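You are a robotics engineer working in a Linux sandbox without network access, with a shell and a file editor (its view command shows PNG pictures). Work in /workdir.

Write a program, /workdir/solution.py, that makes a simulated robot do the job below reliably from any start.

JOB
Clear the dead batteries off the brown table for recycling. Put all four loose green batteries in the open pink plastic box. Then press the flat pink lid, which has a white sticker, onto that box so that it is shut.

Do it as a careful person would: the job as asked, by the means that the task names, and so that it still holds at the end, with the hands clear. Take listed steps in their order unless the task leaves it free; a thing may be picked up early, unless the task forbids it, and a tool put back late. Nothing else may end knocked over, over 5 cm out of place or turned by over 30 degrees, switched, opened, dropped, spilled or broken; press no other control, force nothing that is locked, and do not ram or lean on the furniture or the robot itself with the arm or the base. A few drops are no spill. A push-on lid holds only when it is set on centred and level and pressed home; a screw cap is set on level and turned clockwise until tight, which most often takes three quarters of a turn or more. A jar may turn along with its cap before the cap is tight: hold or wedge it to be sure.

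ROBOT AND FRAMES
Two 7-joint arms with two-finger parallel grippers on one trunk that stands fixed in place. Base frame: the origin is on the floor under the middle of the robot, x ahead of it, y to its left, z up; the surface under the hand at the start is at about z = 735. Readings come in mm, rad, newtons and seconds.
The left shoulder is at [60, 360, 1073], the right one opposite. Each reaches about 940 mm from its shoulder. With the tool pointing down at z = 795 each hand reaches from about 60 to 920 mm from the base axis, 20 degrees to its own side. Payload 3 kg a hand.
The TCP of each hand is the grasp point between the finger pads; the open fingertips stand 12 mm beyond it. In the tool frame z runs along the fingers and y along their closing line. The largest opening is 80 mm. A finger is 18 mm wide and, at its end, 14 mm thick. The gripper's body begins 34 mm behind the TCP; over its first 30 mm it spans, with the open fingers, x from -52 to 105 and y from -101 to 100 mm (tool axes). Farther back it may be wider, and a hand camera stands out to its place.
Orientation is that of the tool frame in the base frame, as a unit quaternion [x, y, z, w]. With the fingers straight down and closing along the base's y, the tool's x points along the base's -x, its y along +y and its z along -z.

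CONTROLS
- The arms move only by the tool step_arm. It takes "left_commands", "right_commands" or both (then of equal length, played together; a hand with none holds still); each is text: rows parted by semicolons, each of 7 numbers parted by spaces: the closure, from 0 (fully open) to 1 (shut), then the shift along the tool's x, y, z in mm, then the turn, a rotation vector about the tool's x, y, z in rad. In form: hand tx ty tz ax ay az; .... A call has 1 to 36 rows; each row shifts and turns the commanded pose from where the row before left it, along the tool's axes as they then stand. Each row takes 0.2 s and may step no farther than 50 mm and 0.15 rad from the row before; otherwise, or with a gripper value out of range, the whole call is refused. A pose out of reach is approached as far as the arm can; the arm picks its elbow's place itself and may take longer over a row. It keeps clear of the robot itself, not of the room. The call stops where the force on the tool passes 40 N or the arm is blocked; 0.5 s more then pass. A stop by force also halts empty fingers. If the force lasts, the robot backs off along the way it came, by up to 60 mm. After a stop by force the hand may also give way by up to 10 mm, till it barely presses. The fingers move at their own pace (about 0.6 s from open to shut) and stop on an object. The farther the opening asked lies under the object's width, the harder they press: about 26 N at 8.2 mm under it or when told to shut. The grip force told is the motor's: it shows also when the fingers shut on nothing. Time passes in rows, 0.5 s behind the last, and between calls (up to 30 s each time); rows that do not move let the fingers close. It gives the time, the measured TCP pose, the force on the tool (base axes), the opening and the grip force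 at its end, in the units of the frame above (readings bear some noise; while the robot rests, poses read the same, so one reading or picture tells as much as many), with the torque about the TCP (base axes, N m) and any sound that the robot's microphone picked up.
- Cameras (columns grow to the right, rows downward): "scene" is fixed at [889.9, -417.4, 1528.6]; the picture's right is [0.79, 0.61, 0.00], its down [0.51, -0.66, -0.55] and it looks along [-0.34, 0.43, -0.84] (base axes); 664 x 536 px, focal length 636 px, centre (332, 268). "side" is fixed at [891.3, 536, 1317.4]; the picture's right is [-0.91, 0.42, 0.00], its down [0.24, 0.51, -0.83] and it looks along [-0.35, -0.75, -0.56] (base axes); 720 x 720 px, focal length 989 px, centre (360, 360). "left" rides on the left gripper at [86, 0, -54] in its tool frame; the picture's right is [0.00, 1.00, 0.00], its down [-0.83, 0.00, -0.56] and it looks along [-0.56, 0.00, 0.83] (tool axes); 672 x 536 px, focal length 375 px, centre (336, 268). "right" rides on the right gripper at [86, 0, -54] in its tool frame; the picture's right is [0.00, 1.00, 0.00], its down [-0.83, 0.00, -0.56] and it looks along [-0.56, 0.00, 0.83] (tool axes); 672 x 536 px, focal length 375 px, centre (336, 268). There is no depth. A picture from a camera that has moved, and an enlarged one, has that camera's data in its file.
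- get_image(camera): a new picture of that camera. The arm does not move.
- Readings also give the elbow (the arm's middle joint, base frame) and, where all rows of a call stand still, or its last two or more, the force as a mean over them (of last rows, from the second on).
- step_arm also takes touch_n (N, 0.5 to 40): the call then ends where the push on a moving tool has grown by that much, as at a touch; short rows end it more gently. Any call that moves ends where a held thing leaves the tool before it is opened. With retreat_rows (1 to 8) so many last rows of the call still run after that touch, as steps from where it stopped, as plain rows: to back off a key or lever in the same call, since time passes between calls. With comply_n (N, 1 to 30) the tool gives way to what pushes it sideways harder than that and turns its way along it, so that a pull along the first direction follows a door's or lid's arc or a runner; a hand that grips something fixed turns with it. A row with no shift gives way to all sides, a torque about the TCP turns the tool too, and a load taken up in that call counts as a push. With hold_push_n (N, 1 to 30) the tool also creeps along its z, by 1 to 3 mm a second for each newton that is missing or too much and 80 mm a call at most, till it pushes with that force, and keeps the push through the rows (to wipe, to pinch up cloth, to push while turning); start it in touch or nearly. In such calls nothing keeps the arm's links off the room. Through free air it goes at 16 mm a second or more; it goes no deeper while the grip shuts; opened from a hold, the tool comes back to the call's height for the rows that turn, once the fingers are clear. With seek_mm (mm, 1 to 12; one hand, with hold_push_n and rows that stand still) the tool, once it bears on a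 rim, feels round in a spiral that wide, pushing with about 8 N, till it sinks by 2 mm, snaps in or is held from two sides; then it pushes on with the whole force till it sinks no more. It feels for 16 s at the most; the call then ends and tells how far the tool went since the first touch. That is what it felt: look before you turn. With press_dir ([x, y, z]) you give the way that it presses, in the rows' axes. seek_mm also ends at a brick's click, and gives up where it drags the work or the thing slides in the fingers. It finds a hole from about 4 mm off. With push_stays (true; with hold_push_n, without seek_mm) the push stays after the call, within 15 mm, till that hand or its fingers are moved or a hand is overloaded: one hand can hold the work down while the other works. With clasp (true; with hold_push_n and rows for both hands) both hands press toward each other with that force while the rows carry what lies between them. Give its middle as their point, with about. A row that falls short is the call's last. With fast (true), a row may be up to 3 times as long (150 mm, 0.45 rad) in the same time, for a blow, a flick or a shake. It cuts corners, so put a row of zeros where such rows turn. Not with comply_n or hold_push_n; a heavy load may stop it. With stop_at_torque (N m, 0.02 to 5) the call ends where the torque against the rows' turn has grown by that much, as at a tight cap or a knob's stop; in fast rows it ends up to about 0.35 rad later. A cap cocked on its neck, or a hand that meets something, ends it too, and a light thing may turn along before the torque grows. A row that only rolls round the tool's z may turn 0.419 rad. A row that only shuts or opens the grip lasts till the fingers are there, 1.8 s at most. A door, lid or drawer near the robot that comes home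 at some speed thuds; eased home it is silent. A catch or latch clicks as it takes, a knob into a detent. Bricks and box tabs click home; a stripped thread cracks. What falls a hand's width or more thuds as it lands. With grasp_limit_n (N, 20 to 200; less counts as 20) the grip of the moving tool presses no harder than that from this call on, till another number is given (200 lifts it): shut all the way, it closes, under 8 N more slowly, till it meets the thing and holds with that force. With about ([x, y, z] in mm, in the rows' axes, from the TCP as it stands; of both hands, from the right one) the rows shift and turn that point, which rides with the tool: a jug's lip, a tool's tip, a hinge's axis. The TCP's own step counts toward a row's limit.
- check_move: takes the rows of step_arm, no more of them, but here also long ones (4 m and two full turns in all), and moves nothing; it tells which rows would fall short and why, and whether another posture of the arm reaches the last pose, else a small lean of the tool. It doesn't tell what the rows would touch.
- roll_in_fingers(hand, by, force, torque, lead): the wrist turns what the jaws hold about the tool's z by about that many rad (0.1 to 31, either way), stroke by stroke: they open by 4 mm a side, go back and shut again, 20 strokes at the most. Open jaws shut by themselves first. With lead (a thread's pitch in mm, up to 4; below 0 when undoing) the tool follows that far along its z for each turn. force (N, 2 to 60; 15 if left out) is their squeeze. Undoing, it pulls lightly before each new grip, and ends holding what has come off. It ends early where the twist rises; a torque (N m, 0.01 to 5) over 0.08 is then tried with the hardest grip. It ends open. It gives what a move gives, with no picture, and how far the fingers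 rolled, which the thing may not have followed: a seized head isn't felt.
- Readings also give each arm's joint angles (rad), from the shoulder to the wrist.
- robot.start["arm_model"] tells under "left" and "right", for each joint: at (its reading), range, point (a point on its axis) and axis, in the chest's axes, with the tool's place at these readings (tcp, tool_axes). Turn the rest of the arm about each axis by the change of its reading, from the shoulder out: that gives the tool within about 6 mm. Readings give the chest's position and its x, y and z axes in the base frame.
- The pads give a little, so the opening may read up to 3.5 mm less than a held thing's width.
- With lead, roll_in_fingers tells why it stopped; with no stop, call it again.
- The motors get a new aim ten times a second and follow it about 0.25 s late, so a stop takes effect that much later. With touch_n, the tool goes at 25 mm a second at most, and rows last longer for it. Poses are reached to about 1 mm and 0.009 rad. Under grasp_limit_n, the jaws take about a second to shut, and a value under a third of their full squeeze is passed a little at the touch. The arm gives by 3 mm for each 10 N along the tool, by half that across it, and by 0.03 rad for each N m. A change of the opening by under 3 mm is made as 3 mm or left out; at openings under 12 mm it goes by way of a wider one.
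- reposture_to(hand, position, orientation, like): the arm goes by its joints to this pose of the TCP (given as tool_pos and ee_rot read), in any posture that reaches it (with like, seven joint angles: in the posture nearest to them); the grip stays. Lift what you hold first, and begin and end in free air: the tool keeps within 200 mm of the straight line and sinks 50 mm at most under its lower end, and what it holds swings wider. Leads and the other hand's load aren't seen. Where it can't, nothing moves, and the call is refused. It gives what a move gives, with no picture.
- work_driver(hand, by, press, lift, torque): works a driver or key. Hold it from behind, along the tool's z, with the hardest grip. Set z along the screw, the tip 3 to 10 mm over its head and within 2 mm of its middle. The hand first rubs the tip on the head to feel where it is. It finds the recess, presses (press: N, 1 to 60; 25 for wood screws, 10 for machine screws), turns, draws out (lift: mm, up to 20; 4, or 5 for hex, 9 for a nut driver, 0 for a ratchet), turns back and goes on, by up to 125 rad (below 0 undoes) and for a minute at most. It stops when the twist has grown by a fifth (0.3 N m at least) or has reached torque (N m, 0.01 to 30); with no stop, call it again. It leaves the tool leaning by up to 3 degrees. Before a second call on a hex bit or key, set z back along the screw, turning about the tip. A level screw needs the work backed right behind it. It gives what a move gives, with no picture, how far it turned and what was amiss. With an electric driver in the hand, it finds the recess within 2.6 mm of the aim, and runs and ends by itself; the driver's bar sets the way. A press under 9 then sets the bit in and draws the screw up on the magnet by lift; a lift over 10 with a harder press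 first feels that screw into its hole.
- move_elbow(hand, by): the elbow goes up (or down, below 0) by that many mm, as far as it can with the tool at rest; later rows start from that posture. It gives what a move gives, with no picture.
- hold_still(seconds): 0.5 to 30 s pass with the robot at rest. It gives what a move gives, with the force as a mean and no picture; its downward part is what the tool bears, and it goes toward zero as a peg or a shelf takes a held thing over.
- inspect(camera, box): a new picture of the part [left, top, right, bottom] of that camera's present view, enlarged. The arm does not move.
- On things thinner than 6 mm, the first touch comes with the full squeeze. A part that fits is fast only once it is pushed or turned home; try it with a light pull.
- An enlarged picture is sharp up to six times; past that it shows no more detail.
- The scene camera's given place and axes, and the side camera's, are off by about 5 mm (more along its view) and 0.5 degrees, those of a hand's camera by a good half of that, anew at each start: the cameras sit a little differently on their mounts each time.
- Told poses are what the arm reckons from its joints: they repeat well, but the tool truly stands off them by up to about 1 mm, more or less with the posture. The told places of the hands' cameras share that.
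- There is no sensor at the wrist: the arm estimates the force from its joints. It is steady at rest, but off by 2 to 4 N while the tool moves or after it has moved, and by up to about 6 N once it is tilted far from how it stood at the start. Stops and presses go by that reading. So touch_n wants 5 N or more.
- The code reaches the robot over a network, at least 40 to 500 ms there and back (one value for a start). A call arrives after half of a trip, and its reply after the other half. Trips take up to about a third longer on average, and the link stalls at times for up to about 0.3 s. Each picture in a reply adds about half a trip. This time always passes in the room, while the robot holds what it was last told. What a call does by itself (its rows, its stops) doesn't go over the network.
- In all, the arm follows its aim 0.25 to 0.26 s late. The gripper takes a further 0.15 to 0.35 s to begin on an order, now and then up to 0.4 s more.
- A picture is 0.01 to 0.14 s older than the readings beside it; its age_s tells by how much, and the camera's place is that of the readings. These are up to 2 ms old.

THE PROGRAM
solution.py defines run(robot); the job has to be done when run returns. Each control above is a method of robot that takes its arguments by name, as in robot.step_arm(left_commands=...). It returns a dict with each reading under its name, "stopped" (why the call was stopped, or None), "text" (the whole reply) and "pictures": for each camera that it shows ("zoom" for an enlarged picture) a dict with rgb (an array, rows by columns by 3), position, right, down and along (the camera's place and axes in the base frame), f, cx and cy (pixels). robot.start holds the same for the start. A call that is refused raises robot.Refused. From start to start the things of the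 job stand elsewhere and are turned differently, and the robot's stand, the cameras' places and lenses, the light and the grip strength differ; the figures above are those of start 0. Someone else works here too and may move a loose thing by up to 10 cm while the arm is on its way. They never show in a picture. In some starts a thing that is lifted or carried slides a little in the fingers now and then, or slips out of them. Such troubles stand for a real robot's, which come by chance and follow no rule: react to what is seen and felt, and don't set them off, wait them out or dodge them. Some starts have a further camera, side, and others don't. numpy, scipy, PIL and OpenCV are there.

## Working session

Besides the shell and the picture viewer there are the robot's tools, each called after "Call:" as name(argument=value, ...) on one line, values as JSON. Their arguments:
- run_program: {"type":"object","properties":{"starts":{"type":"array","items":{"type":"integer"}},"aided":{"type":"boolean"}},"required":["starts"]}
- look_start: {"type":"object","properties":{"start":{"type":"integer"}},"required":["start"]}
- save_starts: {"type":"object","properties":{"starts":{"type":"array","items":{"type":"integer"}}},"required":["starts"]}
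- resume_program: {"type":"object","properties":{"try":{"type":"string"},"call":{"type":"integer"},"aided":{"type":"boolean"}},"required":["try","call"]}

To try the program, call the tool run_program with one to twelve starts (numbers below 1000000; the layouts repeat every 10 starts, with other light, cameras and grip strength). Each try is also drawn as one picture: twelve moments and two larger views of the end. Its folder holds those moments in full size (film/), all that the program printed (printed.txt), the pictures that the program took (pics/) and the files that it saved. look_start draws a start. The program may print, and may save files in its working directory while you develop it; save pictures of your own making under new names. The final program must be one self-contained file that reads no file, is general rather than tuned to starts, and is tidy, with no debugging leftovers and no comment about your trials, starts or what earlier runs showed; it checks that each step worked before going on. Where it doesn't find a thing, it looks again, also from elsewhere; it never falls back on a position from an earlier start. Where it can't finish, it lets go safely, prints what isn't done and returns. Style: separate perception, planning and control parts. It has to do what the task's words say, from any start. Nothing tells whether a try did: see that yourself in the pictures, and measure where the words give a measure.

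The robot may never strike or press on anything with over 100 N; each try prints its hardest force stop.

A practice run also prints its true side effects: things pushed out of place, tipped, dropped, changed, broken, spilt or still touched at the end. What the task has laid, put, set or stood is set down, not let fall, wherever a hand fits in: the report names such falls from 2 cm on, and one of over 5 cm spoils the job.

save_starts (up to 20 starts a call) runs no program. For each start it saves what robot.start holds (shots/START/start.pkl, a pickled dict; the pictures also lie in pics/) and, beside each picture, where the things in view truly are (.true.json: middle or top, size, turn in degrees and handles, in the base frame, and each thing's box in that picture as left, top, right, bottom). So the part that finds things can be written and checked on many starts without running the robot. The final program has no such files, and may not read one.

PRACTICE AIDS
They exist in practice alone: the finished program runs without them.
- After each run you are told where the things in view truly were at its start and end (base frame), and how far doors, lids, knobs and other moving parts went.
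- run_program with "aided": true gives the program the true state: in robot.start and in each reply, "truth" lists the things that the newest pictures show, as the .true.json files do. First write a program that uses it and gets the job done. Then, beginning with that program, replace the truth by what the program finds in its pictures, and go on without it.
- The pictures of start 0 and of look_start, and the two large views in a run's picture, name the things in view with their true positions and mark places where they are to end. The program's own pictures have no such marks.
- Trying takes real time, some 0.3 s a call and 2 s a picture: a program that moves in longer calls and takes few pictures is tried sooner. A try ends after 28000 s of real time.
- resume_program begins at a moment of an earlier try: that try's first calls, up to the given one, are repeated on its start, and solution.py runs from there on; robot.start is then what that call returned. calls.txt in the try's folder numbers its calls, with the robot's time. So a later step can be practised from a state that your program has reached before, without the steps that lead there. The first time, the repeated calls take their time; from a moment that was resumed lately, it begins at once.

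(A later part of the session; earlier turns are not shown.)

```bash
cd /workdir; cat work/src/p0.py work/src/p1.py
```

```text
"""Put the four loose batteries into the pink box, then press its lid on.

Lengths are in mm and angles in rad, in the base frame unless a name says otherwise.
The file has three parts: perception, planning and control.
"""
import contextlib
import itertools
import math
from dataclasses import dataclass, replace
from functools import cached_property

import cv2
import numpy as np
from scipy.ndimage import gaussian_filter1d, map_coordinates
from scipy.optimize import least_squares
from scipy.spatial.transform import Rotation

TABLE_Z = 735.0
BATTERY_COUNT = 4


@dataclass(frozen=True)
class Shape:
    """A thing's footprint, and the heights over its base between which its outline shows."""
    length: float
    width: float
    low: float
    high: float


BATTERY = Shape(50.0, 14.0, 0.0, 14.0)
BOX = Shape(122.1, 66.2, 3.7, 31.8)
LID = Shape(126.3, 70.3, 2.0, 3.0)
LID_WITH_SKIRT = Shape(126.3, 70.3, -3.0, 4.0)
RIM_Z = TABLE_Z + 32.0
BOX_FLOOR = 4.0
BOX_WALL = 1.5
LID_TAB = 4.0
STICKER_AREA = 24.0 * 44.0


def wrap(angle, period=math.pi):
    """The angle nearest to zero among those that differ from it by whole periods."""
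    return (angle + period / 2) % period - period / 2


def heading(angle):
    return np.array([math.cos(angle), math.sin(angle)])


def lifted(xy, z):
    """Points of the table's plane, put at height z."""
    xy = np.asarray(xy, float)
    return np.concatenate([xy, np.full(xy.shape[:-1] + (1,), z)], axis=-1)


@dataclass(frozen=True, eq=False)
class Spot:
    """Where an oblong thing lies: its middle, its length's direction and how well it was seen."""
    xy: np.ndarray
    angle: float
    quality: float = 0.0

    @property
    def axes(self):
        return np.array([heading(self.angle), heading(self.angle + math.pi / 2)])

    def at(self, local):
        """The places that lie so far along and across the thing."""
        return self.xy + np.asarray(local, float) @ self.axes

    def local(self, xy):
        return (xy - self.xy) @ self.axes.T

    def covers(self, xy, shape, margin=0.0):
        half = np.array([shape.length, shape.width]) / 2 + margin
        return np.all(np.abs(self.local(xy)) <= half, axis=-1)

    def turned(self):
        """The same place, with length and width swapped."""
        return replace(self, angle=self.angle + math.pi / 2)

    def distance(self, other):
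        return float(np.linalg.norm(self.xy - other.xy))

    def close_to(self, other, distance, angle):
        return self.distance(other) < distance and abs(wrap(self.angle - other.angle)) < angle


# ======================================================================================
# Perception
# ======================================================================================

CAMERA_AT = np.array([86.0, 0.0, -54.0])
CAMERA_AXES = np.array([[0.0, 1.0, 0.0], [-0.8266, 0.0, -0.5628], [-0.5628, 0.0, 0.8266]]).T
MOUNT_SPREAD = np.array([3.0, 3.0, 4.0, 0.0044, 0.0044, 0.0044])


class Grid:
    """A patch of the table's plane, cut into square cells: rows run along x, columns along y."""

    def __init__(self, middle, half, cell):
        self.cell = cell
        self.corner = np.asarray(middle, float) - half
        counts = np.round(2 * np.broadcast_to(half, 2) / cell).astype(int) + 1
        self.xy = self.corner + cell * np.moveaxis(np.indices(counts), 0, -1)

    def read(self, cells, xy):
        index = np.moveaxis((xy - self.corner) / self.cell, -1, 0)
        return map_coordinates(cells, index, order=1, mode='constant')

    def room(self, free):
        """For each cell, how far it is to the nearest one that is not free."""
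        free = np.pad(free.astype(np.uint8), 1)
        return (cv2.distanceTransform(free, cv2.DIST_L2, 5)[1:-1, 1:-1] - 0.5) * self.cell


class View:
    """A picture of a hand's camera, with its geometry and with its pixels sorted by colour.

    mount is how the camera sits off its nominal place (shift and turn, in its own axes).
    """

    def __init__(self, picture, tcp, gap, mount, holds_battery=False):
        told = np.column_stack([picture['right'], picture['down'], picture['along']])
        self.tool_axes = Rotation.from_matrix(told @ CAMERA_AXES.T).as_matrix()
        self.tcp, self.gap, self.mount, self.holds_battery = tcp, gap, mount, holds_battery
        self.focal, self.centre = picture['f'], np.array([picture['cx'], picture['cy']])
        self.rgb = np.asarray(picture['rgb'], np.float32)

    @property
    def eye(self):
        return self.tcp + self.tool_axes @ (CAMERA_AT + CAMERA_AXES @ self.mount[:3])

    def project_from_tool(self, points, mount=None):
        mount = self.mount if mount is None else mount
        turn = Rotation.from_rotvec(mount[3:]).as_matrix()
        seen = ((points - CAMERA_AT) @ CAMERA_AXES - mount[:3]) @ turn
        return self.centre + self.focal * seen[..., :2] / np.maximum(seen[..., 2:], 1.0)

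    def project(self, points):
        return self.project_from_tool((points - self.tcp) @ self.tool_axes)

    def top_view(self, layer, grid, *heights):
        """A per-pixel score laid on the grid. A cell gets its least score over the heights."""
        layer = (layer * self.clear).astype(np.float32)
        maps = [(self.project(lifted(grid.xy, z)) - 0.5).astype(np.float32) for z in heights]
        return np.min([cv2.remap(layer, np.clip(m, -9, 9999), None, cv2.INTER_LINEAR)
                       for m in maps], axis=0)

    @cached_property
    def clear(self):
        """The pixels that the fingers, and a battery between them, leave free."""
        inner = self.gap / 2 - 2
        solids = [[(x, side * y, z) for z, half, thick in ((12, 10, 15), (-8, 11, 21), (-34, 16, 40))
                   for x in (-half, half) for y in (inner, inner + thick)] for side in (-1, 1)]
        if self.holds_battery:
            solids.append([(x, y, z) for x in (-30, 30) for y in (-8, 8) for z in (-2, 19)])
        mask = np.ones(self.rgb.shape[:2], np.uint8)
        for solid in solids:
            corners = self.project_from_tool(np.array(solid, float))
            cv2.fillConvexPoly(mask, cv2.convexHull(corners.astype(np.int32)), 0)
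        return mask.astype(bool)

    @cached_property
    def smooth(self):
        return cv2.GaussianBlur(self.rgb, (0, 0), 1.2) + 2

    @cached_property
    def tints(self):
        """How much greener and bluer than the table's wood each pixel is."""
        red, green, blue = cv2.split(self.smooth)
        brown = (blue < 0.45 * green) & (green < 0.9 * red)
        if not brown.any():
            brown = ~brown
        green, blue = green / red, blue / red
        return green / np.median(green[brown]) - 1, blue - np.median(blue[brown])

    @cached_property
    def wood(self):
        greener, bluer = self.tints
        return (bluer < 0.12) | ((bluer < 0.3) & (bluer < 2 * greener + 0.06) & (greener < 0.2))

    @cached_property
    def pink(self):
        greener, bluer = self.tints
        return (np.minimum(bluer - 2 * greener, bluer) > 0.12) & (greener < 0.22)

    @cached_property
    def teal(self):
        red, green, blue = cv2.split(self.smooth)
        return (self.tints[0] > 0.8) & (blue < 1.3 * green) & (green > red + 8)

    @cached_property
    def white(self):
        greener, bluer = self.tints
        bright = self.smooth[..., 1] > np.percentile(self.smooth[..., 1][self.wood], 60)
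        return bright & (greener > 0.22) & (bluer > 0.5) & ~self.teal

    @cached_property
    def plastic(self):
        """The blue channel, scaled to about 1 on pink plastic. It is near 0.2 on wood."""
        blue = cv2.GaussianBlur(self.rgb[..., 2], (0, 0), 0.7)
        pink = blue[self.pink & self.clear]
        return blue / (np.median(pink) if pink.size > 500 else 100.0)


def sample(image, pixels):
    return map_coordinates(image, [pixels[..., 1] - 0.5, pixels[..., 0] - 0.5], order=1)


def edge_points(edges, count=12):
    """Points along picture edges (which run anticlockwise round a thing) and their outward normals."""
    start, run = edges[..., :1, :], edges[..., 1:, :] - edges[..., :1, :]
    normals = run[..., ::-1] * [-1, 1] / (np.linalg.norm(run, axis=-1, keepdims=True) + 1e-9)
    return start + np.linspace(0, 1, count)[:, None] * run, normals


def fit_edges(feature, usable, edges_of, start, spread, reaches, least_step):
    """Adjust parameters till the edges that they predict lie where the feature drops.

    Returns the parameters, and for each edge the shares of it that were in sight and confirmed.
    """
    usable = usable.astype(np.float32)
    params = np.array(start, float)
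    for reach in reaches:
        points, normals = edge_points(edges_of(params))
        offsets = np.arange(-reach - 3.5, reach + 3.6, 0.5)
        lines = points[..., None, :] + offsets[:, None] * normals[..., None, :]
        in_sight = sample(usable, lines) > 0.99
        drop = -2 * gaussian_filter1d(sample(feature, lines), 2, axis=-1, order=1)
        drop *= gaussian_filter1d(in_sight.astype(float), 2, axis=-1) > 0.995
        peak = drop[..., 7:-7].argmax(axis=-1)[..., None] + 7
        before, best, after = (np.take_along_axis(drop, peak + k, -1)[..., 0] for k in (-1, 0, 1))
        nudge = np.clip(0.5 * (before - after) / (before - 2 * best + after - 1e-9), -0.5, 0.5)
        found = points + (offsets[peak[..., 0]] + 0.5 * nudge)[..., None] * normals
        strong = best > least_step

        def misses(trial):
            on_edge, outward = edge_points(edges_of(trial), 1)
            return ((found - on_edge) * outward).sum(axis=-1)

        params = least_squares(lambda trial: np.r_[misses(trial)[strong], (trial - start) / spread],
                               params, x_scale=spread, loss='cauchy', f_scale=max(reach / 4, 0.7),
                               max_nfev=20).x
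    confirmed = strong & (np.abs(misses(params)) < 1.3)
    return params, in_sight.all(axis=-1).mean(axis=-1), confirmed.mean(axis=-1)


def calibrate_mount(view):
    """Find how the camera sits on the hand from the black finger pads. None if they don't show."""
    pad = np.array([[(9, 6.5, 8.91), (9, 2, 8.91)], [(9, 8.86, -4), (9, 8.86, 8)],
                    [(-7, 7.96, -6), (6, 7.96, -6)], [(-8.12, 2, -6), (-8.12, 6, -6)]])
    pad = pad + [0, view.gap / 2, 0]
    pads = np.concatenate([pad, pad[:, ::-1] * [1, -1, 1]])
    darkness = -np.log(cv2.GaussianBlur(view.rgb.max(axis=2), (0, 0), 0.7) + 40)

    steps = np.arange(-9, 9.1, 0.6)
    shifts = np.stack(np.meshgrid(steps, steps, 1.6 * steps[::2]), axis=-1).reshape(-1, 3)
    shifted = pads - (shifts @ CAMERA_AXES.T)[:, None, None]
    points, normals = edge_points(view.project_from_tool(shifted, np.zeros(6)), 5)
    contrast = sample(darkness, points - 3 * normals) - sample(darkness, points + 3 * normals)
    shift = shifts[np.clip(contrast, -0.3, 0.3).sum(axis=(1, 2)).argmax()]

    mount, _, confirmed = fit_edges(darkness, np.ones(darkness.shape),
                                    lambda trial: view.project_from_tool(pads, trial),
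                                    np.r_[shift, 0, 0, 0], MOUNT_SPREAD, (6, 3), 0.01)
    return mount if confirmed.mean() > 0.6 else None


def outline(shape, base, axes, eye):
    """The straight parts of a thing's silhouette: two edges a side, sparing corners and middles."""
    half = np.array([shape.length, shape.width]) / 2
    seen_from = (eye - base) @ axes
    edges = []
    for out in np.array([(1, 0), (0, 1), (-1, 0), (0, -1)]):
        along = np.array([-out[1], out[0]])
        depth, reach = half @ np.abs(out), half @ np.abs(along) - 10
        z = shape.low if seen_from[:2] @ out > depth else shape.high
        for span in ((-1.0, -0.3), (0.3, 1.0)):
            edges.append([[*(depth * out + share * reach * along), z] for share in span])
    return base + np.array(edges) @ axes.T


def trust(in_sight, confirmed):
    """How well an outline bears out a fit: 0 unless both an end and a long side are confirmed."""
    sides = confirmed.reshape(4, 2).mean(axis=1)
    if min(sides[0::2].max(), sides[1::2].max()) < 0.3:
        return 0.0
    return float(min(confirmed.sum() / max(in_sight.sum(), 5.0), 1.0))


def fit_shape(view, shape, base, axes, tilt, usable=None, reaches=(10, 5, 3), least_step=0.025):
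    """Fit a pink thing to its edges; tilt is how far off the given axes it may well lean.

    Returns the middle of its base, its axes and the trust in them.
    """
    def placed(params):
        return base + params[:3], Rotation.from_rotvec(params[3:]).as_matrix() @ axes

    params, *support = fit_edges(
        view.plastic, view.clear if usable is None else usable,
        lambda params: view.project(outline(shape, *placed(params), view.eye)),
        np.zeros(6), np.array([20, 20, 3, tilt, tilt, 0.3]), reaches, least_step)
    return *placed(params), trust(*support)


def level_axes(angle):
    return Rotation.from_euler('z', angle).as_matrix()


def refine(view, shape, spot, base_z=TABLE_Z, tilt=1e-5, **options):
    """fit_shape for a thing that should lie level at that height. No trust if it doesn't."""
    base, axes, quality = fit_shape(view, shape, lifted(spot.xy, base_z), level_axes(spot.angle),
                                    tilt, **options)
    lies_so = abs(base[2] - base_z) < 9 and axes[2, 2] > math.cos(0.12)
    return Spot(base[:2], math.atan2(axes[1, 0], axes[0, 0]), quality * lies_so)


def best_rectangle(score, grid, shape, border, border_weight=1.0, bonus=None):
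    """The spot where a footprint best covers high scores with low ones round it."""
    radius = int((math.hypot(shape.length, shape.width) / 2 + 1.5 * border) / grid.cell)
    around = Grid((0, 0), radius * grid.cell, grid.cell).xy
    best = Spot(grid.corner, 0.0, -math.inf)
    for angle in np.radians(np.arange(0, 180, 5)):
        template = Spot(np.zeros(2), angle)
        inside = template.covers(around, shape)
        ring = template.covers(around, shape, border) & ~inside
        inside, ring = inside / inside.sum(), ring / ring.sum()
        match = cv2.filter2D(score, -1, inside - border_weight * ring, borderType=cv2.BORDER_CONSTANT)
        if bonus is not None:
            match += np.minimum(cv2.filter2D(bonus, -1, inside, borderType=cv2.BORDER_CONSTANT), 0.6)
        cell = np.unravel_index(match.argmax(), match.shape)
        if match[cell] > best.quality:
            best = Spot(grid.xy[cell], angle, float(match[cell]))
    return best


def find_lid(view, grid):
    """The lid lying on the table: flat, pink, with a white sticker."""
    z = TABLE_Z + LID.high
    sticker = view.top_view(view.white, grid, z) * (LID.length * LID.width / STICKER_AREA)
    score = view.top_view(1.0 * view.pink - view.wood, grid, z)
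    rough = best_rectangle(score, grid, LID, 8, bonus=sticker)
    lid = refine(view, LID, rough, tilt=0.02)
    face = lid.covers(grid.xy, LID, -3)
    if lid.quality < 0.6 or not face.any() or score[face].mean() < 0.45:
        return None
    return lid if 0.15 < sticker[face].mean() < 2.0 else None


def find_box(view, grid, lid=None):
    """The open box: pink from its floor up to its rim."""
    layer = 1.0 * view.pink + 0.5 * view.teal - view.wood - view.white
    score = view.top_view(layer, grid, TABLE_Z + BOX.low, TABLE_Z + BOX.high)
    if lid is not None:
        score[lid.covers(grid.xy, LID)] = -1
    rough = best_rectangle(score, grid, BOX, 8)
    box = refine(view, BOX, rough)
    return box if rough.quality > 0.8 and box.quality > 0.6 else None


def find_batteries(view, grid, base_z=TABLE_Z):
    """The batteries that lie at that height within the grid."""
    axis_z = base_z + BATTERY.width / 2
    teal = view.top_view(view.teal, grid, axis_z) > 0.5
    lettering = view.top_view(~view.wood & ~view.pink, grid, axis_z) > 0.5
    body = teal | (lettering & (grid.room(~teal) < 3))
    count, labels, stats, _ = cv2.connectedComponentsWithStats(body.astype(np.uint8))
    area = BATTERY.length * BATTERY.width / grid.cell ** 2
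    found = []
    for label in np.flatnonzero(stats[:, cv2.CC_STAT_AREA] > 0.4 * area):
        blob = labels == label
        if label == 0 or blob.sum() > 8 * area or teal[blob].mean() < 0.3:
            continue
        cells = grid.xy[blob]
        patch = Grid(cells.mean(axis=0), np.ptp(cells, axis=0).max() / 2 + 15, grid.cell)
        left = grid.read(blob.astype(np.float32), patch.xy)
        while left.sum() > 0.4 * area:
            rough = best_rectangle(left, patch, BATTERY, 4, border_weight=0.3)
            sight = sight_across(view, rough, axis_z)
            seen = replace(BATTERY, width=BATTERY.width / sight[2])
            rough = best_rectangle(left, patch, seen, 4, border_weight=0.3)
            if left[rough.covers(patch.xy, seen)].mean() < 0.5:
                break
            own = rough.covers(patch.xy, seen, 2.0) & (left > 0.5)
            found.append(battery_from_cells(view, patch.xy[own], axis_z, rough.quality))
            left[own] = 0
    return found


def sight_across(view, battery, axis_z):
    """The unit vector, square to a battery's axis, that points most nearly at the camera."""
    axis = lifted(battery.axes[0], 0)
    to_eye = view.eye - lifted(battery.xy, axis_z)
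    across = to_eye - axis * (to_eye @ axis)
    return across / np.linalg.norm(across)


def battery_from_cells(view, cells, axis_z, quality):
    """A battery's spot from the top-view cells of its mantle, whose seen side bulges to the eye."""
    axis = np.linalg.eigh(np.cov(cells.T))[1][:, 1]
    seen = Spot(cells.mean(axis=0), math.atan2(axis[1], axis[0]), quality)
    bulge = math.pi / 8 * BATTERY.width * sight_across(view, seen, axis_z)
    to_eye = view.eye - lifted(seen.xy, axis_z)
    return replace(seen, xy=seen.xy + to_eye[:2] * bulge[2] / to_eye[2] - bulge[:2])


def loose_batteries(view, grid, box):
    """The batteries outside the box that the picture shows whole."""
    def whole(battery):
        ends = battery.at([(along, 0) for along in np.linspace(-0.55, 0.55, 7) * BATTERY.length])
        pixels = view.project(lifted(ends, TABLE_Z + BATTERY.width / 2))
        return sample(view.clear.astype(np.float32), pixels).min() > 0.5

    return [battery for battery in find_batteries(view, grid)
            if whole(battery) and not (box and box.covers(battery.xy, BOX))]


def batteries_in_box(view, box):
    """The batteries on the box's floor, in the box's own frame."""
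    found = find_batteries(view, Grid(box.xy, 85, 1.0), TABLE_Z + BOX_FLOOR)
    return [Spot(box.local(battery.xy), battery.angle - box.angle, battery.quality)
            for battery in found if box.covers(battery.xy, BOX, -2)]


def tab_side(view, lid):
    """+1 or -1: across which long side the lid's tab stands out."""
    strip = np.array([(along, LID.width / 2 + out) for along in range(-8, 9) for out in (1.5, 2.5)])
    plastic = [sample(view.plastic, view.project(lifted(lid.at(strip * [1, side]), TABLE_Z + 2))).mean()
               for side in (1, -1)]
    return 1 if plastic[0] > plastic[1] else -1


@dataclass(frozen=True, eq=False)
class Hold:
    """How the lid sits in a hand: the middle of its base and its axes, in the tool's frame."""
    base: np.ndarray
    axes: np.ndarray

    def in_room(self, view):
        return view.tcp + view.tool_axes @ self.base, view.tool_axes @ self.axes


def find_hold(view, guess):
    """Measure the held lid. None if its outline isn't near the guess."""
    for reaches in ((12, 6, 3), (40, 20, 10, 5, 3)):
        base, axes, quality = fit_shape(view, LID_WITH_SKIRT, *guess.in_room(view), 0.1,
                                        reaches=reaches)
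        if quality > 0.7:
            return Hold((base - view.tcp) @ view.tool_axes, view.tool_axes.T @ axes)
    return None


def box_under_lid(view, box, hold):
    """Measure the box beside and through the held lid."""
    base, axes = hold.in_room(view)
    corners = np.array([(1, 1, 0), (-1, 1, 0), (-1, -1, 0), (1, -1, 0)]) * [LID.length / 2 - 1,
                                                                            LID.width / 2 - 1, 0]
    usable = view.clear.astype(np.uint8)
    cv2.polylines(usable, [view.project(base + corners @ axes.T).astype(np.int32)], True, 0, 22)
    return refine(view, BOX, box, usable=usable, least_step=0.012)


def lid_on_box(view, box):
    """Whether the lid shows level on the box's rim."""
    lid = refine(view, LID_WITH_SKIRT, box, RIM_Z, tilt=0.005, reaches=(20, 10, 5, 3))
    return lid.quality > 0.6 and lid.distance(box) < 8


def find_overhang(view, box):
    """A point well within the part of a fallen lid that stands out over the box, if one does."""
    grid = Grid(box.xy, 150, 1.5)
    plastic = view.top_view(view.pink | view.white, grid, TABLE_Z + 20) > 0.5
    depth = grid.room(plastic & ~box.covers(grid.xy, BOX, 10))
    cell = np.unravel_index(depth.argmax(), depth.shape)
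    return grid.xy[cell] if depth[cell] > 9 else None


class Clutter:
    """How far each place near a thing is from other things, low ones and tall ones."""

    def __init__(self, view, spot, shape):
        self.grid = Grid(spot.xy, 110, 1.0)
        thing = cv2.morphologyEx((~view.wood).astype(np.uint8), cv2.MORPH_OPEN, np.ones((5, 5)))
        own = spot.covers(self.grid.xy, shape, 5)
        low = view.top_view(thing & (~view.pink | (shape is not LID)), self.grid, TABLE_Z + 1, TABLE_Z + 4)
        tall = view.top_view(thing, self.grid, TABLE_Z + BOX.low, TABLE_Z + 18, TABLE_Z + BOX.high - 2)
        self.from_low = self.grid.room((low < 0.5) | own)
        self.from_tall = self.grid.room((tall < 0.5) | own)
```

```bash
cd /workdir; cat work/src/p2.py; cat work/debug.py; cat work/build.sh
```

```text
# ======================================================================================
# Planning
# ======================================================================================

SIDES = {'left': 1, 'right': -1}
SHOULDERS = {hand: np.array([60.0, 360.0 * side, 1073.0]) for hand, side in SIDES.items()}
WRIST_BACK, WRIST_ASIDE, ARM_REACH = 207.0, 88.0, 712.0
PLUMB_REACH = 778.0
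EASY_LEAN, MOST_LEAN_IN_BOX, MOST_LEAN = np.radians([8, 11, 17])
EASY_LID_TILT, MOST_LID_TILT = np.radians([3.5, 5])
LID_PITCHES = np.radians(np.arange(0, 6.1, 0.5))

FULL_OPENING = 80.0
FINGER_WIDTH = 18.0
FINGERTIP = 12.4
RELEASE_OPENING = 18.5
GRIP_Z = TABLE_Z + FINGERTIP
LID_ON_BOX_Z = RIM_Z + FINGERTIP + 1.5
CARRY_Z = GRIP_Z + 45.0
LOOK_Z = GRIP_Z + 55.0
OVERLOOK_Z = GRIP_Z + 95.0


def finger_thickness(height):
    """A finger's thickness so far above its tip."""
    return 14.0 + 0.3 * height


@dataclass(frozen=True, eq=False)
class Pose:
    """A pose of the tool. At yaw 0 the fingers close along y; lean is where they tilt from plumb."""
    xy: np.ndarray
    z: float
    yaw: float = 0.0
    lean: np.ndarray = (0.0, 0.0)

    @classmethod
    def of(cls, position, axes):
        aside = axes[:2, 2]
        lean = aside * math.atan2(np.linalg.norm(aside), -axes[2, 2]) / (np.linalg.norm(aside) + 1e-12)
        plumb = Rotation.from_rotvec([-lean[1], lean[0], 0]).as_matrix() @ axes
        return cls(position[:2], position[2], math.atan2(-plumb[1, 0], -plumb[0, 0]), lean)

    @property
    def position(self):
        return lifted(self.xy, self.z)

    @property
    def axes(self):
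        tilt = Rotation.from_rotvec([self.lean[1], -self.lean[0], 0]).as_matrix()
        return tilt @ level_axes(self.yaw) @ np.diag([-1.0, 1.0, -1.0])

    def distance(self, other):
        return float(np.linalg.norm(self.position - other.position))

    def raised(self, z):
        return replace(self, z=z)

    def toward(self, other, share):
        def mix(a, b):
            return np.add(a, share * np.subtract(b, a))
        return Pose(mix(self.xy, other.xy), mix(self.z, other.z), mix(self.yaw, other.yaw),
                    mix(self.lean, other.lean))

    def tip_depth(self, opening):
        """How far the lowest corner of a fingertip lies under the TCP."""
        return FINGERTIP + np.abs(self.axes[2, :2]) @ [FINGER_WIDTH / 2, opening / 2 + 10]


def straight_steps(start, goal, stride):
    """The steps of a straight move, each along the tool's axes as they then stand."""
    turn = abs(goal.yaw - start.yaw) + np.linalg.norm(np.subtract(goal.lean, start.lean))
    count = math.ceil(max(goal.distance(start) / stride, turn / 0.13, 1))
    poses = [start.toward(goal, k / count) for k in range(count + 1)]
    return [np.r_[(b.position - a.position) @ a.axes,
                  Rotation.from_matrix(a.axes.T @ b.axes).as_rotvec()]
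            for a, b in zip(poses, poses[1:])]


def azimuth(hand, xy):
    out = xy - SHOULDERS[hand][:2]
    return math.atan2(out[1], out[0])


def stretch(hand, xy):
    """How far out from the hand's shoulder a place lies."""
    return np.linalg.norm(xy - SHOULDERS[hand][:2], axis=-1)


def nearer_hand(xy):
    return min(SIDES, key=lambda hand: stretch(hand, xy))


def facing(hand, xy, angle, present=None):
    """The yaw along that direction which suits the wrist, keeping near the present one if it can."""
    ahead = azimuth(hand, xy)
    if present is not None:
        yaw = present + wrap(angle - present)
        if abs(yaw - ahead) < math.radians(100):
            return yaw
    return ahead + wrap(angle - ahead)


def within_reach(hand, pose):
    fingers = pose.axes[:, 2]
    wrist = pose.position - WRIST_BACK * fingers - SHOULDERS[hand]
    along = wrist @ fingers
    return math.hypot(np.linalg.norm(wrist - along * fingers) - WRIST_ASIDE, along) <= ARM_REACH


def lean_needed(hand, pose):
    """By how much more the tool has to lean outward for the arm to reach the pose."""
    outward = heading(azimuth(hand, pose.xy))
    for extra in np.radians(np.arange(0, 20, 0.25)):
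        if within_reach(hand, replace(pose, lean=pose.lean + extra * outward)):
            return extra
    return math.inf


def leaned(hand, pose, extra):
    return replace(pose, lean=pose.lean + extra * heading(azimuth(hand, pose.xy)))


def lean_at_table(hand, xy):
    return lean_needed(hand, Pose(xy, GRIP_Z - 3))


INNER_HALF = BOX.length / 2 - BOX_WALL
SLOT_LIMIT = INNER_HALF - RELEASE_OPENING / 2 - finger_thickness(BOX.high - BOX_FLOOR) - 2.0


def lean_in_box(hand, box):
    return max(lean_at_table(hand, box.at((along, 0))) for along in (-SLOT_LIMIT, SLOT_LIMIT))


def choose_battery(loose, box, active):
    """The battery to take next, the hand that takes it, and whether it goes straight to the box."""
    options = []
    for battery in loose:
        for hand in SIDES:
            at_battery, at_box = lean_at_table(hand, battery.xy), lean_in_box(hand, box)
            direct = max(at_battery, at_box) <= EASY_LEAN
            cost = math.degrees(at_battery + (at_box if direct else 2 * EASY_LEAN))
            cost += 0.3 * (hand != active) + stretch(hand, battery.xy) / 1000
            if at_battery <= MOST_LEAN:
                options.append((cost, battery, hand, direct))
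    return min(options, key=lambda option: option[0])[1:] if options else None


@dataclass(frozen=True, eq=False)
class Grip:
    """Where to lower the open fingers (they close across the spot), and how much room they have."""
    spot: Spot
    opening: float
    width: float
    slide: float
    room: float


def roomiest_grip(spot, width, openings, slides, clutter):
    """The grip across a thing, slid along it or not, that leaves the fingers the most room."""
    def room_outside(middle, opening, height, distances):
        patch = [(along, side * (opening / 2 + out)) for side in (-1, 1)
                 for along in np.linspace(-0.5, 0.5, 5) * FINGER_WIDTH
                 for out in np.linspace(3, finger_thickness(height), 6)]
        return clutter.grid.read(distances, middle.at(patch)).min()

    grips = []
    for slide, opening in itertools.product(slides, openings):
        play = (opening - width) / 2
        for shift in sorted(range(-int(play), int(play) + 1), key=abs):
            middle = Spot(spot.at((slide, shift)), spot.angle)
            room = min(play - abs(shift),
                       room_outside(middle, opening, BATTERY.high, clutter.from_low),
                       room_outside(middle, opening, BOX.high, clutter.from_tall))
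            grips.append(Grip(middle, opening, width, slide, room))
    return max(grips, key=lambda grip: grip.room)


def grip_battery(battery, clutter):
    """A grip across the battery's middle; where that is hemmed in, off its middle or on its ends."""
    grips = []
    for spot, width, openings, slides in (
            (battery, BATTERY.width, (32, 28, 24, 21), (0,)),
            (battery, BATTERY.width, (32, 26, 21), (-7, 7, -14, 14)),
            (battery.turned(), BATTERY.length, (66, 58), (0, -3, 3, -6, 6))):
        grips.append(roomiest_grip(spot, width, openings, slides, clutter))
        if grips[-1].room >= 2:
            break
    return max(grips, key=lambda grip: grip.room)


def grip_lid(lid, tab, clutter):
    """A grip across the lid's middle, with one finger on the tab."""
    middle = Spot(lid.at((0, tab * LID_TAB / 2)), lid.angle)
    return roomiest_grip(middle, LID.width + LID_TAB, (FULL_OPENING,), (0,), clutter)


def plan_slot(inside):
    """Where along the box to lower a battery, and where to slide it to before letting go.

    The batteries lie crosswise. The fingers need more room than a battery, so each one is lowered
    at a free place and sweeps the others on toward the box's end.
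    """
    if not inside:
        return -SLOT_LIMIT, -SLOT_LIMIT
    places = np.array([battery.xy[0] for battery in inside])
    skews = np.array([abs(wrap(battery.angle - math.pi / 2)) for battery in inside])
    widths = BATTERY.width * np.cos(skews) + BATTERY.length * np.sin(skews)
    finger = finger_thickness(BATTERY.width / 2)
    slots = np.linspace(-SLOT_LIMIT, SLOT_LIMIT, 53)
    room = (np.abs(slots[:, None] - places) - widths / 2).min(axis=1)
    lower = slots[np.abs(room - (BATTERY.width / 2 + finger + 5)).argmin()]
    if len(inside) >= BATTERY_COUNT - 1:
        return lower, lower
    side = 1 if places.mean() < lower else -1
    packed = np.where(skews < 0.5, BATTERY.width, widths)[side * places < side * lower].sum()
    release = packed - INNER_HALF + RELEASE_OPENING / 2 + finger + 0.5
    return lower, side * np.clip(release, -SLOT_LIMIT, side * lower)


def pitched(hand, spot, z, pitch, present=None):
    """The pose over a spot with the fingers closing across it and tilted forward along it."""
    yaw = facing(hand, spot.xy, spot.angle, present)
    return Pose(spot.xy, z, yaw, pitch * heading(yaw))


def viewpoint(hand, spot, z, present, pitch=0.0):
    """A pose over a spot to look at it from: leaning, and standing back if it has to, to reach."""
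    pose = pitched(hand, spot, z, pitch, present)
    while lean_needed(hand, pose) > EASY_LEAN:
        pose = replace(pose, xy=pose.xy - 10 * heading(azimuth(hand, pose.xy)))
    return leaned(hand, pose, lean_needed(hand, pose))


def lid_pitch(hand, lid):
    """The least pitch at which the hand can take the lid, with both fingertips down. Else None."""
    return next((pitch for pitch in LID_PITCHES
                 if within_reach(hand, pitched(hand, lid, GRIP_Z - 3, pitch))), None)


def choose_closer(box, lid):
    """The hand that shuts the box, its pitch, and whether it reaches the lid by itself.

    A pitch that is kept from taking the lid to setting it leaves the lid level; other lean tilts it.
    """
    options = []
    for hand in SIDES:
        at_lid = lid_pitch(hand, lid)
        for pitch in LID_PITCHES:
            tilt = lean_needed(hand, pitched(hand, box, LID_ON_BOX_Z - 3, pitch))
            direct = at_lid is not None and pitch >= at_lid
            cost = math.degrees(tilt + pitch / 5) + 2.0 * (not direct) + stretch(hand, box.xy) / 1000
            if tilt <= EASY_LID_TILT:
                options.append((cost, hand, pitch, direct))
    return min(options, key=lambda option: option[0])[1:] if options else None


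def seating_pose(hand, box, hold, present):
    """The pose that sets the held lid on the rim: centred, and as level as the arm's reach allows."""
    def pose_for(axes):
        return Pose.of(lifted(box.xy, RIM_Z) - axes @ hold.base, axes)

    level = pose_for(level_axes(facing(hand, box.xy, box.angle, present)) @ hold.axes.T)
    tilt = lean_needed(hand, level.raised(level.z - 2))
    return pose_for(leaned(hand, level, tilt).axes) if tilt <= MOST_LID_TILT else None


def free_place(grid, bare, radius, hands, near):
    """A bare place of the table, close to the given one, that all those hands reach plumb."""
    room = grid.room(bare)
    for hand in hands:
        room[stretch(hand, grid.xy) > PLUMB_REACH - 10] = 0
    score = np.minimum(room, radius + 25) - 0.08 * np.linalg.norm(grid.xy - near, axis=-1)
    score[room < 0.75 * radius] = -math.inf
    cell = np.unravel_index(score.argmax(), score.shape)
    return grid.xy[cell] if score[cell] > -math.inf else None




def plan_drag(spot, shape, margin, grid, free):
    """A short, straight slide over free cells that ends within plumb reach with a margin all round."""
    half = np.array([shape.length, shape.width]) / 2
    body, surround = (spot.at(Grid((0, 0), half + extra, 4.0).xy) for extra in (0, margin))
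    blocked = (~free).astype(np.float32)
    options = []
    for length, direction in itertools.product(range(20, 150, 8), np.radians(range(0, 360, 10))):
        shift = length * heading(direction)
        if min(stretch(hand, spot.xy + shift) for hand in SIDES) <= PLUMB_REACH:
            in_the_way = grid.read(blocked, body + shift / 2).mean()
            in_the_way += grid.read(blocked, surround + shift).mean()
            options.append((length + 500 * in_the_way, shift))
    return min(options, key=lambda option: option[0])[1] if options else None


def leading_point(spot, shape, shift):
    """Where fingers bear on the lid, or in the box, so that it trails them."""
    limit = np.array([shape.length, shape.width]) / 2 - [35, 22]
    return spot.at(np.clip(spot.axes @ shift / np.linalg.norm(shift) * limit[0], -limit, limit))


# ---------------- development logging (not part of the final program) ----------------
import pickle as _pk, time as _tm
_LOG = []; _T = {'truth': None}
np.set_printoptions(suppress=True, linewidth=200, precision=1)
def _ts(name):
    out = []
    for t in _T['truth'] or []:
        if t['name'] == name and t['centre'][0] < 900: out.append(t)
    return out
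def _err(s, name, view):
    if s is None: return 'None'
    txt = '(%.1f,%.1f,%.1fd q%.2f)' % (*s.xy, math.degrees(s.angle), s.quality)
    ts = _ts(name)
    if not ts: return txt
    t = min(ts, key=lambda t: np.linalg.norm(s.xy - t['centre'][:2])); a = math.radians(t['yaw'])
    c = np.array(t['centre'][:2], float)
    if name == 'battery': a += math.pi/2
    if name == 'box lid': c += 2*heading(a+math.pi/2)
    e = (s.xy-c) @ view.tool_axes[:2, :2]
    return txt + ' err[%.1f %.1f %.1fd]' % (*e, math.degrees(wrap(s.angle-a)))
def _wrap(name, show):
    f = globals()[name]
    def g(*a, **k):
        r = f(*a, **k); print('      ', name, show(r, *a)); return r
    globals()[name] = g
_wrap('find_box', lambda r, v, *a: _err(r, 'plastic box', v))
_wrap('box_under_lid', lambda r, v, *a: _err(r, 'plastic box', v))
_wrap('find_lid', lambda r, v, *a: _err(r, 'box lid', v))
_wrap('loose_batteries', lambda r, v, *a: ' '.join(_err(b, 'battery', v) for b in r))
_wrap('batteries_in_box', lambda r, v, box: ' '.join('%s/%.0fd/q%.2f' % (b.xy, math.degrees(wrap(b.angle-math.pi/2)), b.quality) for b in r) + ' TRUE ' + ' '.join('%s z%.0f' % (box.local(np.array(t['centre'][:2])), t['centre'][2]) for t in _ts('battery') if box.covers(np.array(t['centre'][:2]), BOX)))
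for _n in ('lid_on_box', 'find_overhang', 'plan_drag'): _wrap(_n, lambda r, *a: r)
_wrap('calibrate_mount', lambda r, v: None if r is None else np.r_[r[:3], np.degrees(r[3:])].round(2).tolist())
def _sh(r, v, g):
    if r is None: return None
    b, A = r.in_room(v); p = Rotation.from_matrix(A).as_euler('ZYX', degrees=True)
    return 'base %s room %s ypr %s ' % (r.base, b, p) + _err(Spot(b[:2], math.radians(p[0])), 'box lid', v) + str([(t['centre'], t['tilt']) for t in _ts('box lid')])
_wrap('find_hold', _sh)
for _n in ('grip_battery', 'grip_lid'): _wrap(_n, lambda r, *a: 'xy %s open %.0f width %.0f room %.1f' % (r.spot.xy, r.opening, r.width, r.room) + ' slide %d' % r.slide)
_wrap('plan_slot', lambda r, *a: np.array(r))
_wrap('choose_closer', lambda r, *a: r and (r[0], round(math.degrees(r[1]), 1), r[2]))
_wrap('free_place', lambda r, *a: r)
_wrap('seating_pose', lambda r, *a: r and (r.position, round(math.degrees(r.yaw), 1), np.degrees(r.lean)))
_step = Link.step
def _lstep(self, **a):
    r = _step(self, **a); _T['n'] = _T.get('n', 0)+1
    h = 'left' if 'left_commands' in a else 'right'
    p = Pose.of(np.array(r[h+'_tool_pos']), Rotation.from_quat(r[h+'_ee_rot']).as_matrix())
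    print('%3d %5.1fs %-5s n%-2d %s yaw %.1f lean %s gap %.1f F %s %s %s %s' % (_T['n'], r['clock'], h, a[h+'_commands'].count(';')+1, p.position, math.degrees(p.yaw), np.degrees(p.lean), r[h+'_finger_gap'], np.array(r[h+'_ft_force']),
          {k: v for k, v in a.items() if 'commands' not in k} or '', (r['stopped'] or '').replace('the force on the tool changed by as much as was asked', 'TOUCH').split('; the commanded')[0][:110], [l for l in r['text'].splitlines() if 'heard' in l] or ''))
    return r
Link.step = _lstep
_look = Hand.look
def _hlook(self):
    rob = self.link.robot; gi = rob.get_image
    class R:
        def get_image(s, **k):
            r = gi(**k); _T['truth'] = r.get('truth'); _T['pic'] = r['pictures'][k['camera']]; return r
    self.link.robot = R(); _T['n'] = _T.get('n', 0)+1
    print('%3d LOOK %s' % (_T['n'], self.name))
    try: v = _look(self)
    finally: self.link.robot = rob
    _LOG.append(dict(n=_T['n'], hand=self.name, pic={k: x for k, x in _T['pic'].items() if k != 'rgb'}, tcp=v.tcp, gap=v.gap, mount=v.mount, holds=v.holds_battery, lid=self.load is LID, truth=_T['truth']))
    _pk.dump(_LOG, open('views.pkl', 'wb'))
    if self.load is BATTERY:
        for t in _ts('battery'):
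            d = (np.array(t['centre'])-v.tcp) @ v.tool_axes
            if np.linalg.norm(d) < 35: print('       INHAND', d, 'tilt', t['tilt'])
    return v
Hand.look = _hlook

_follow = Hand.follow
def _hfollow(self, *legs, **o):
    r = _follow(self, *legs, **o)
    if not r and not o: print('       miss', (self.pose.position-self.aim.position))
    return r
Hand.follow = _hfollow
MOST_STEPS = 18
#!/bin/bash
# build.sh [debug] [extra files]
cd /workdir/work
cat src/p0.py src/p1.py src/p2.py src/p3.py > ../solution.py
if [ "$1" = debug ]; then shift; cat debug.py "$@" >> ../solution.py; fi
cd ..; python -c "import solution" && wc -l solution.py; rm -rf __pycache__
```

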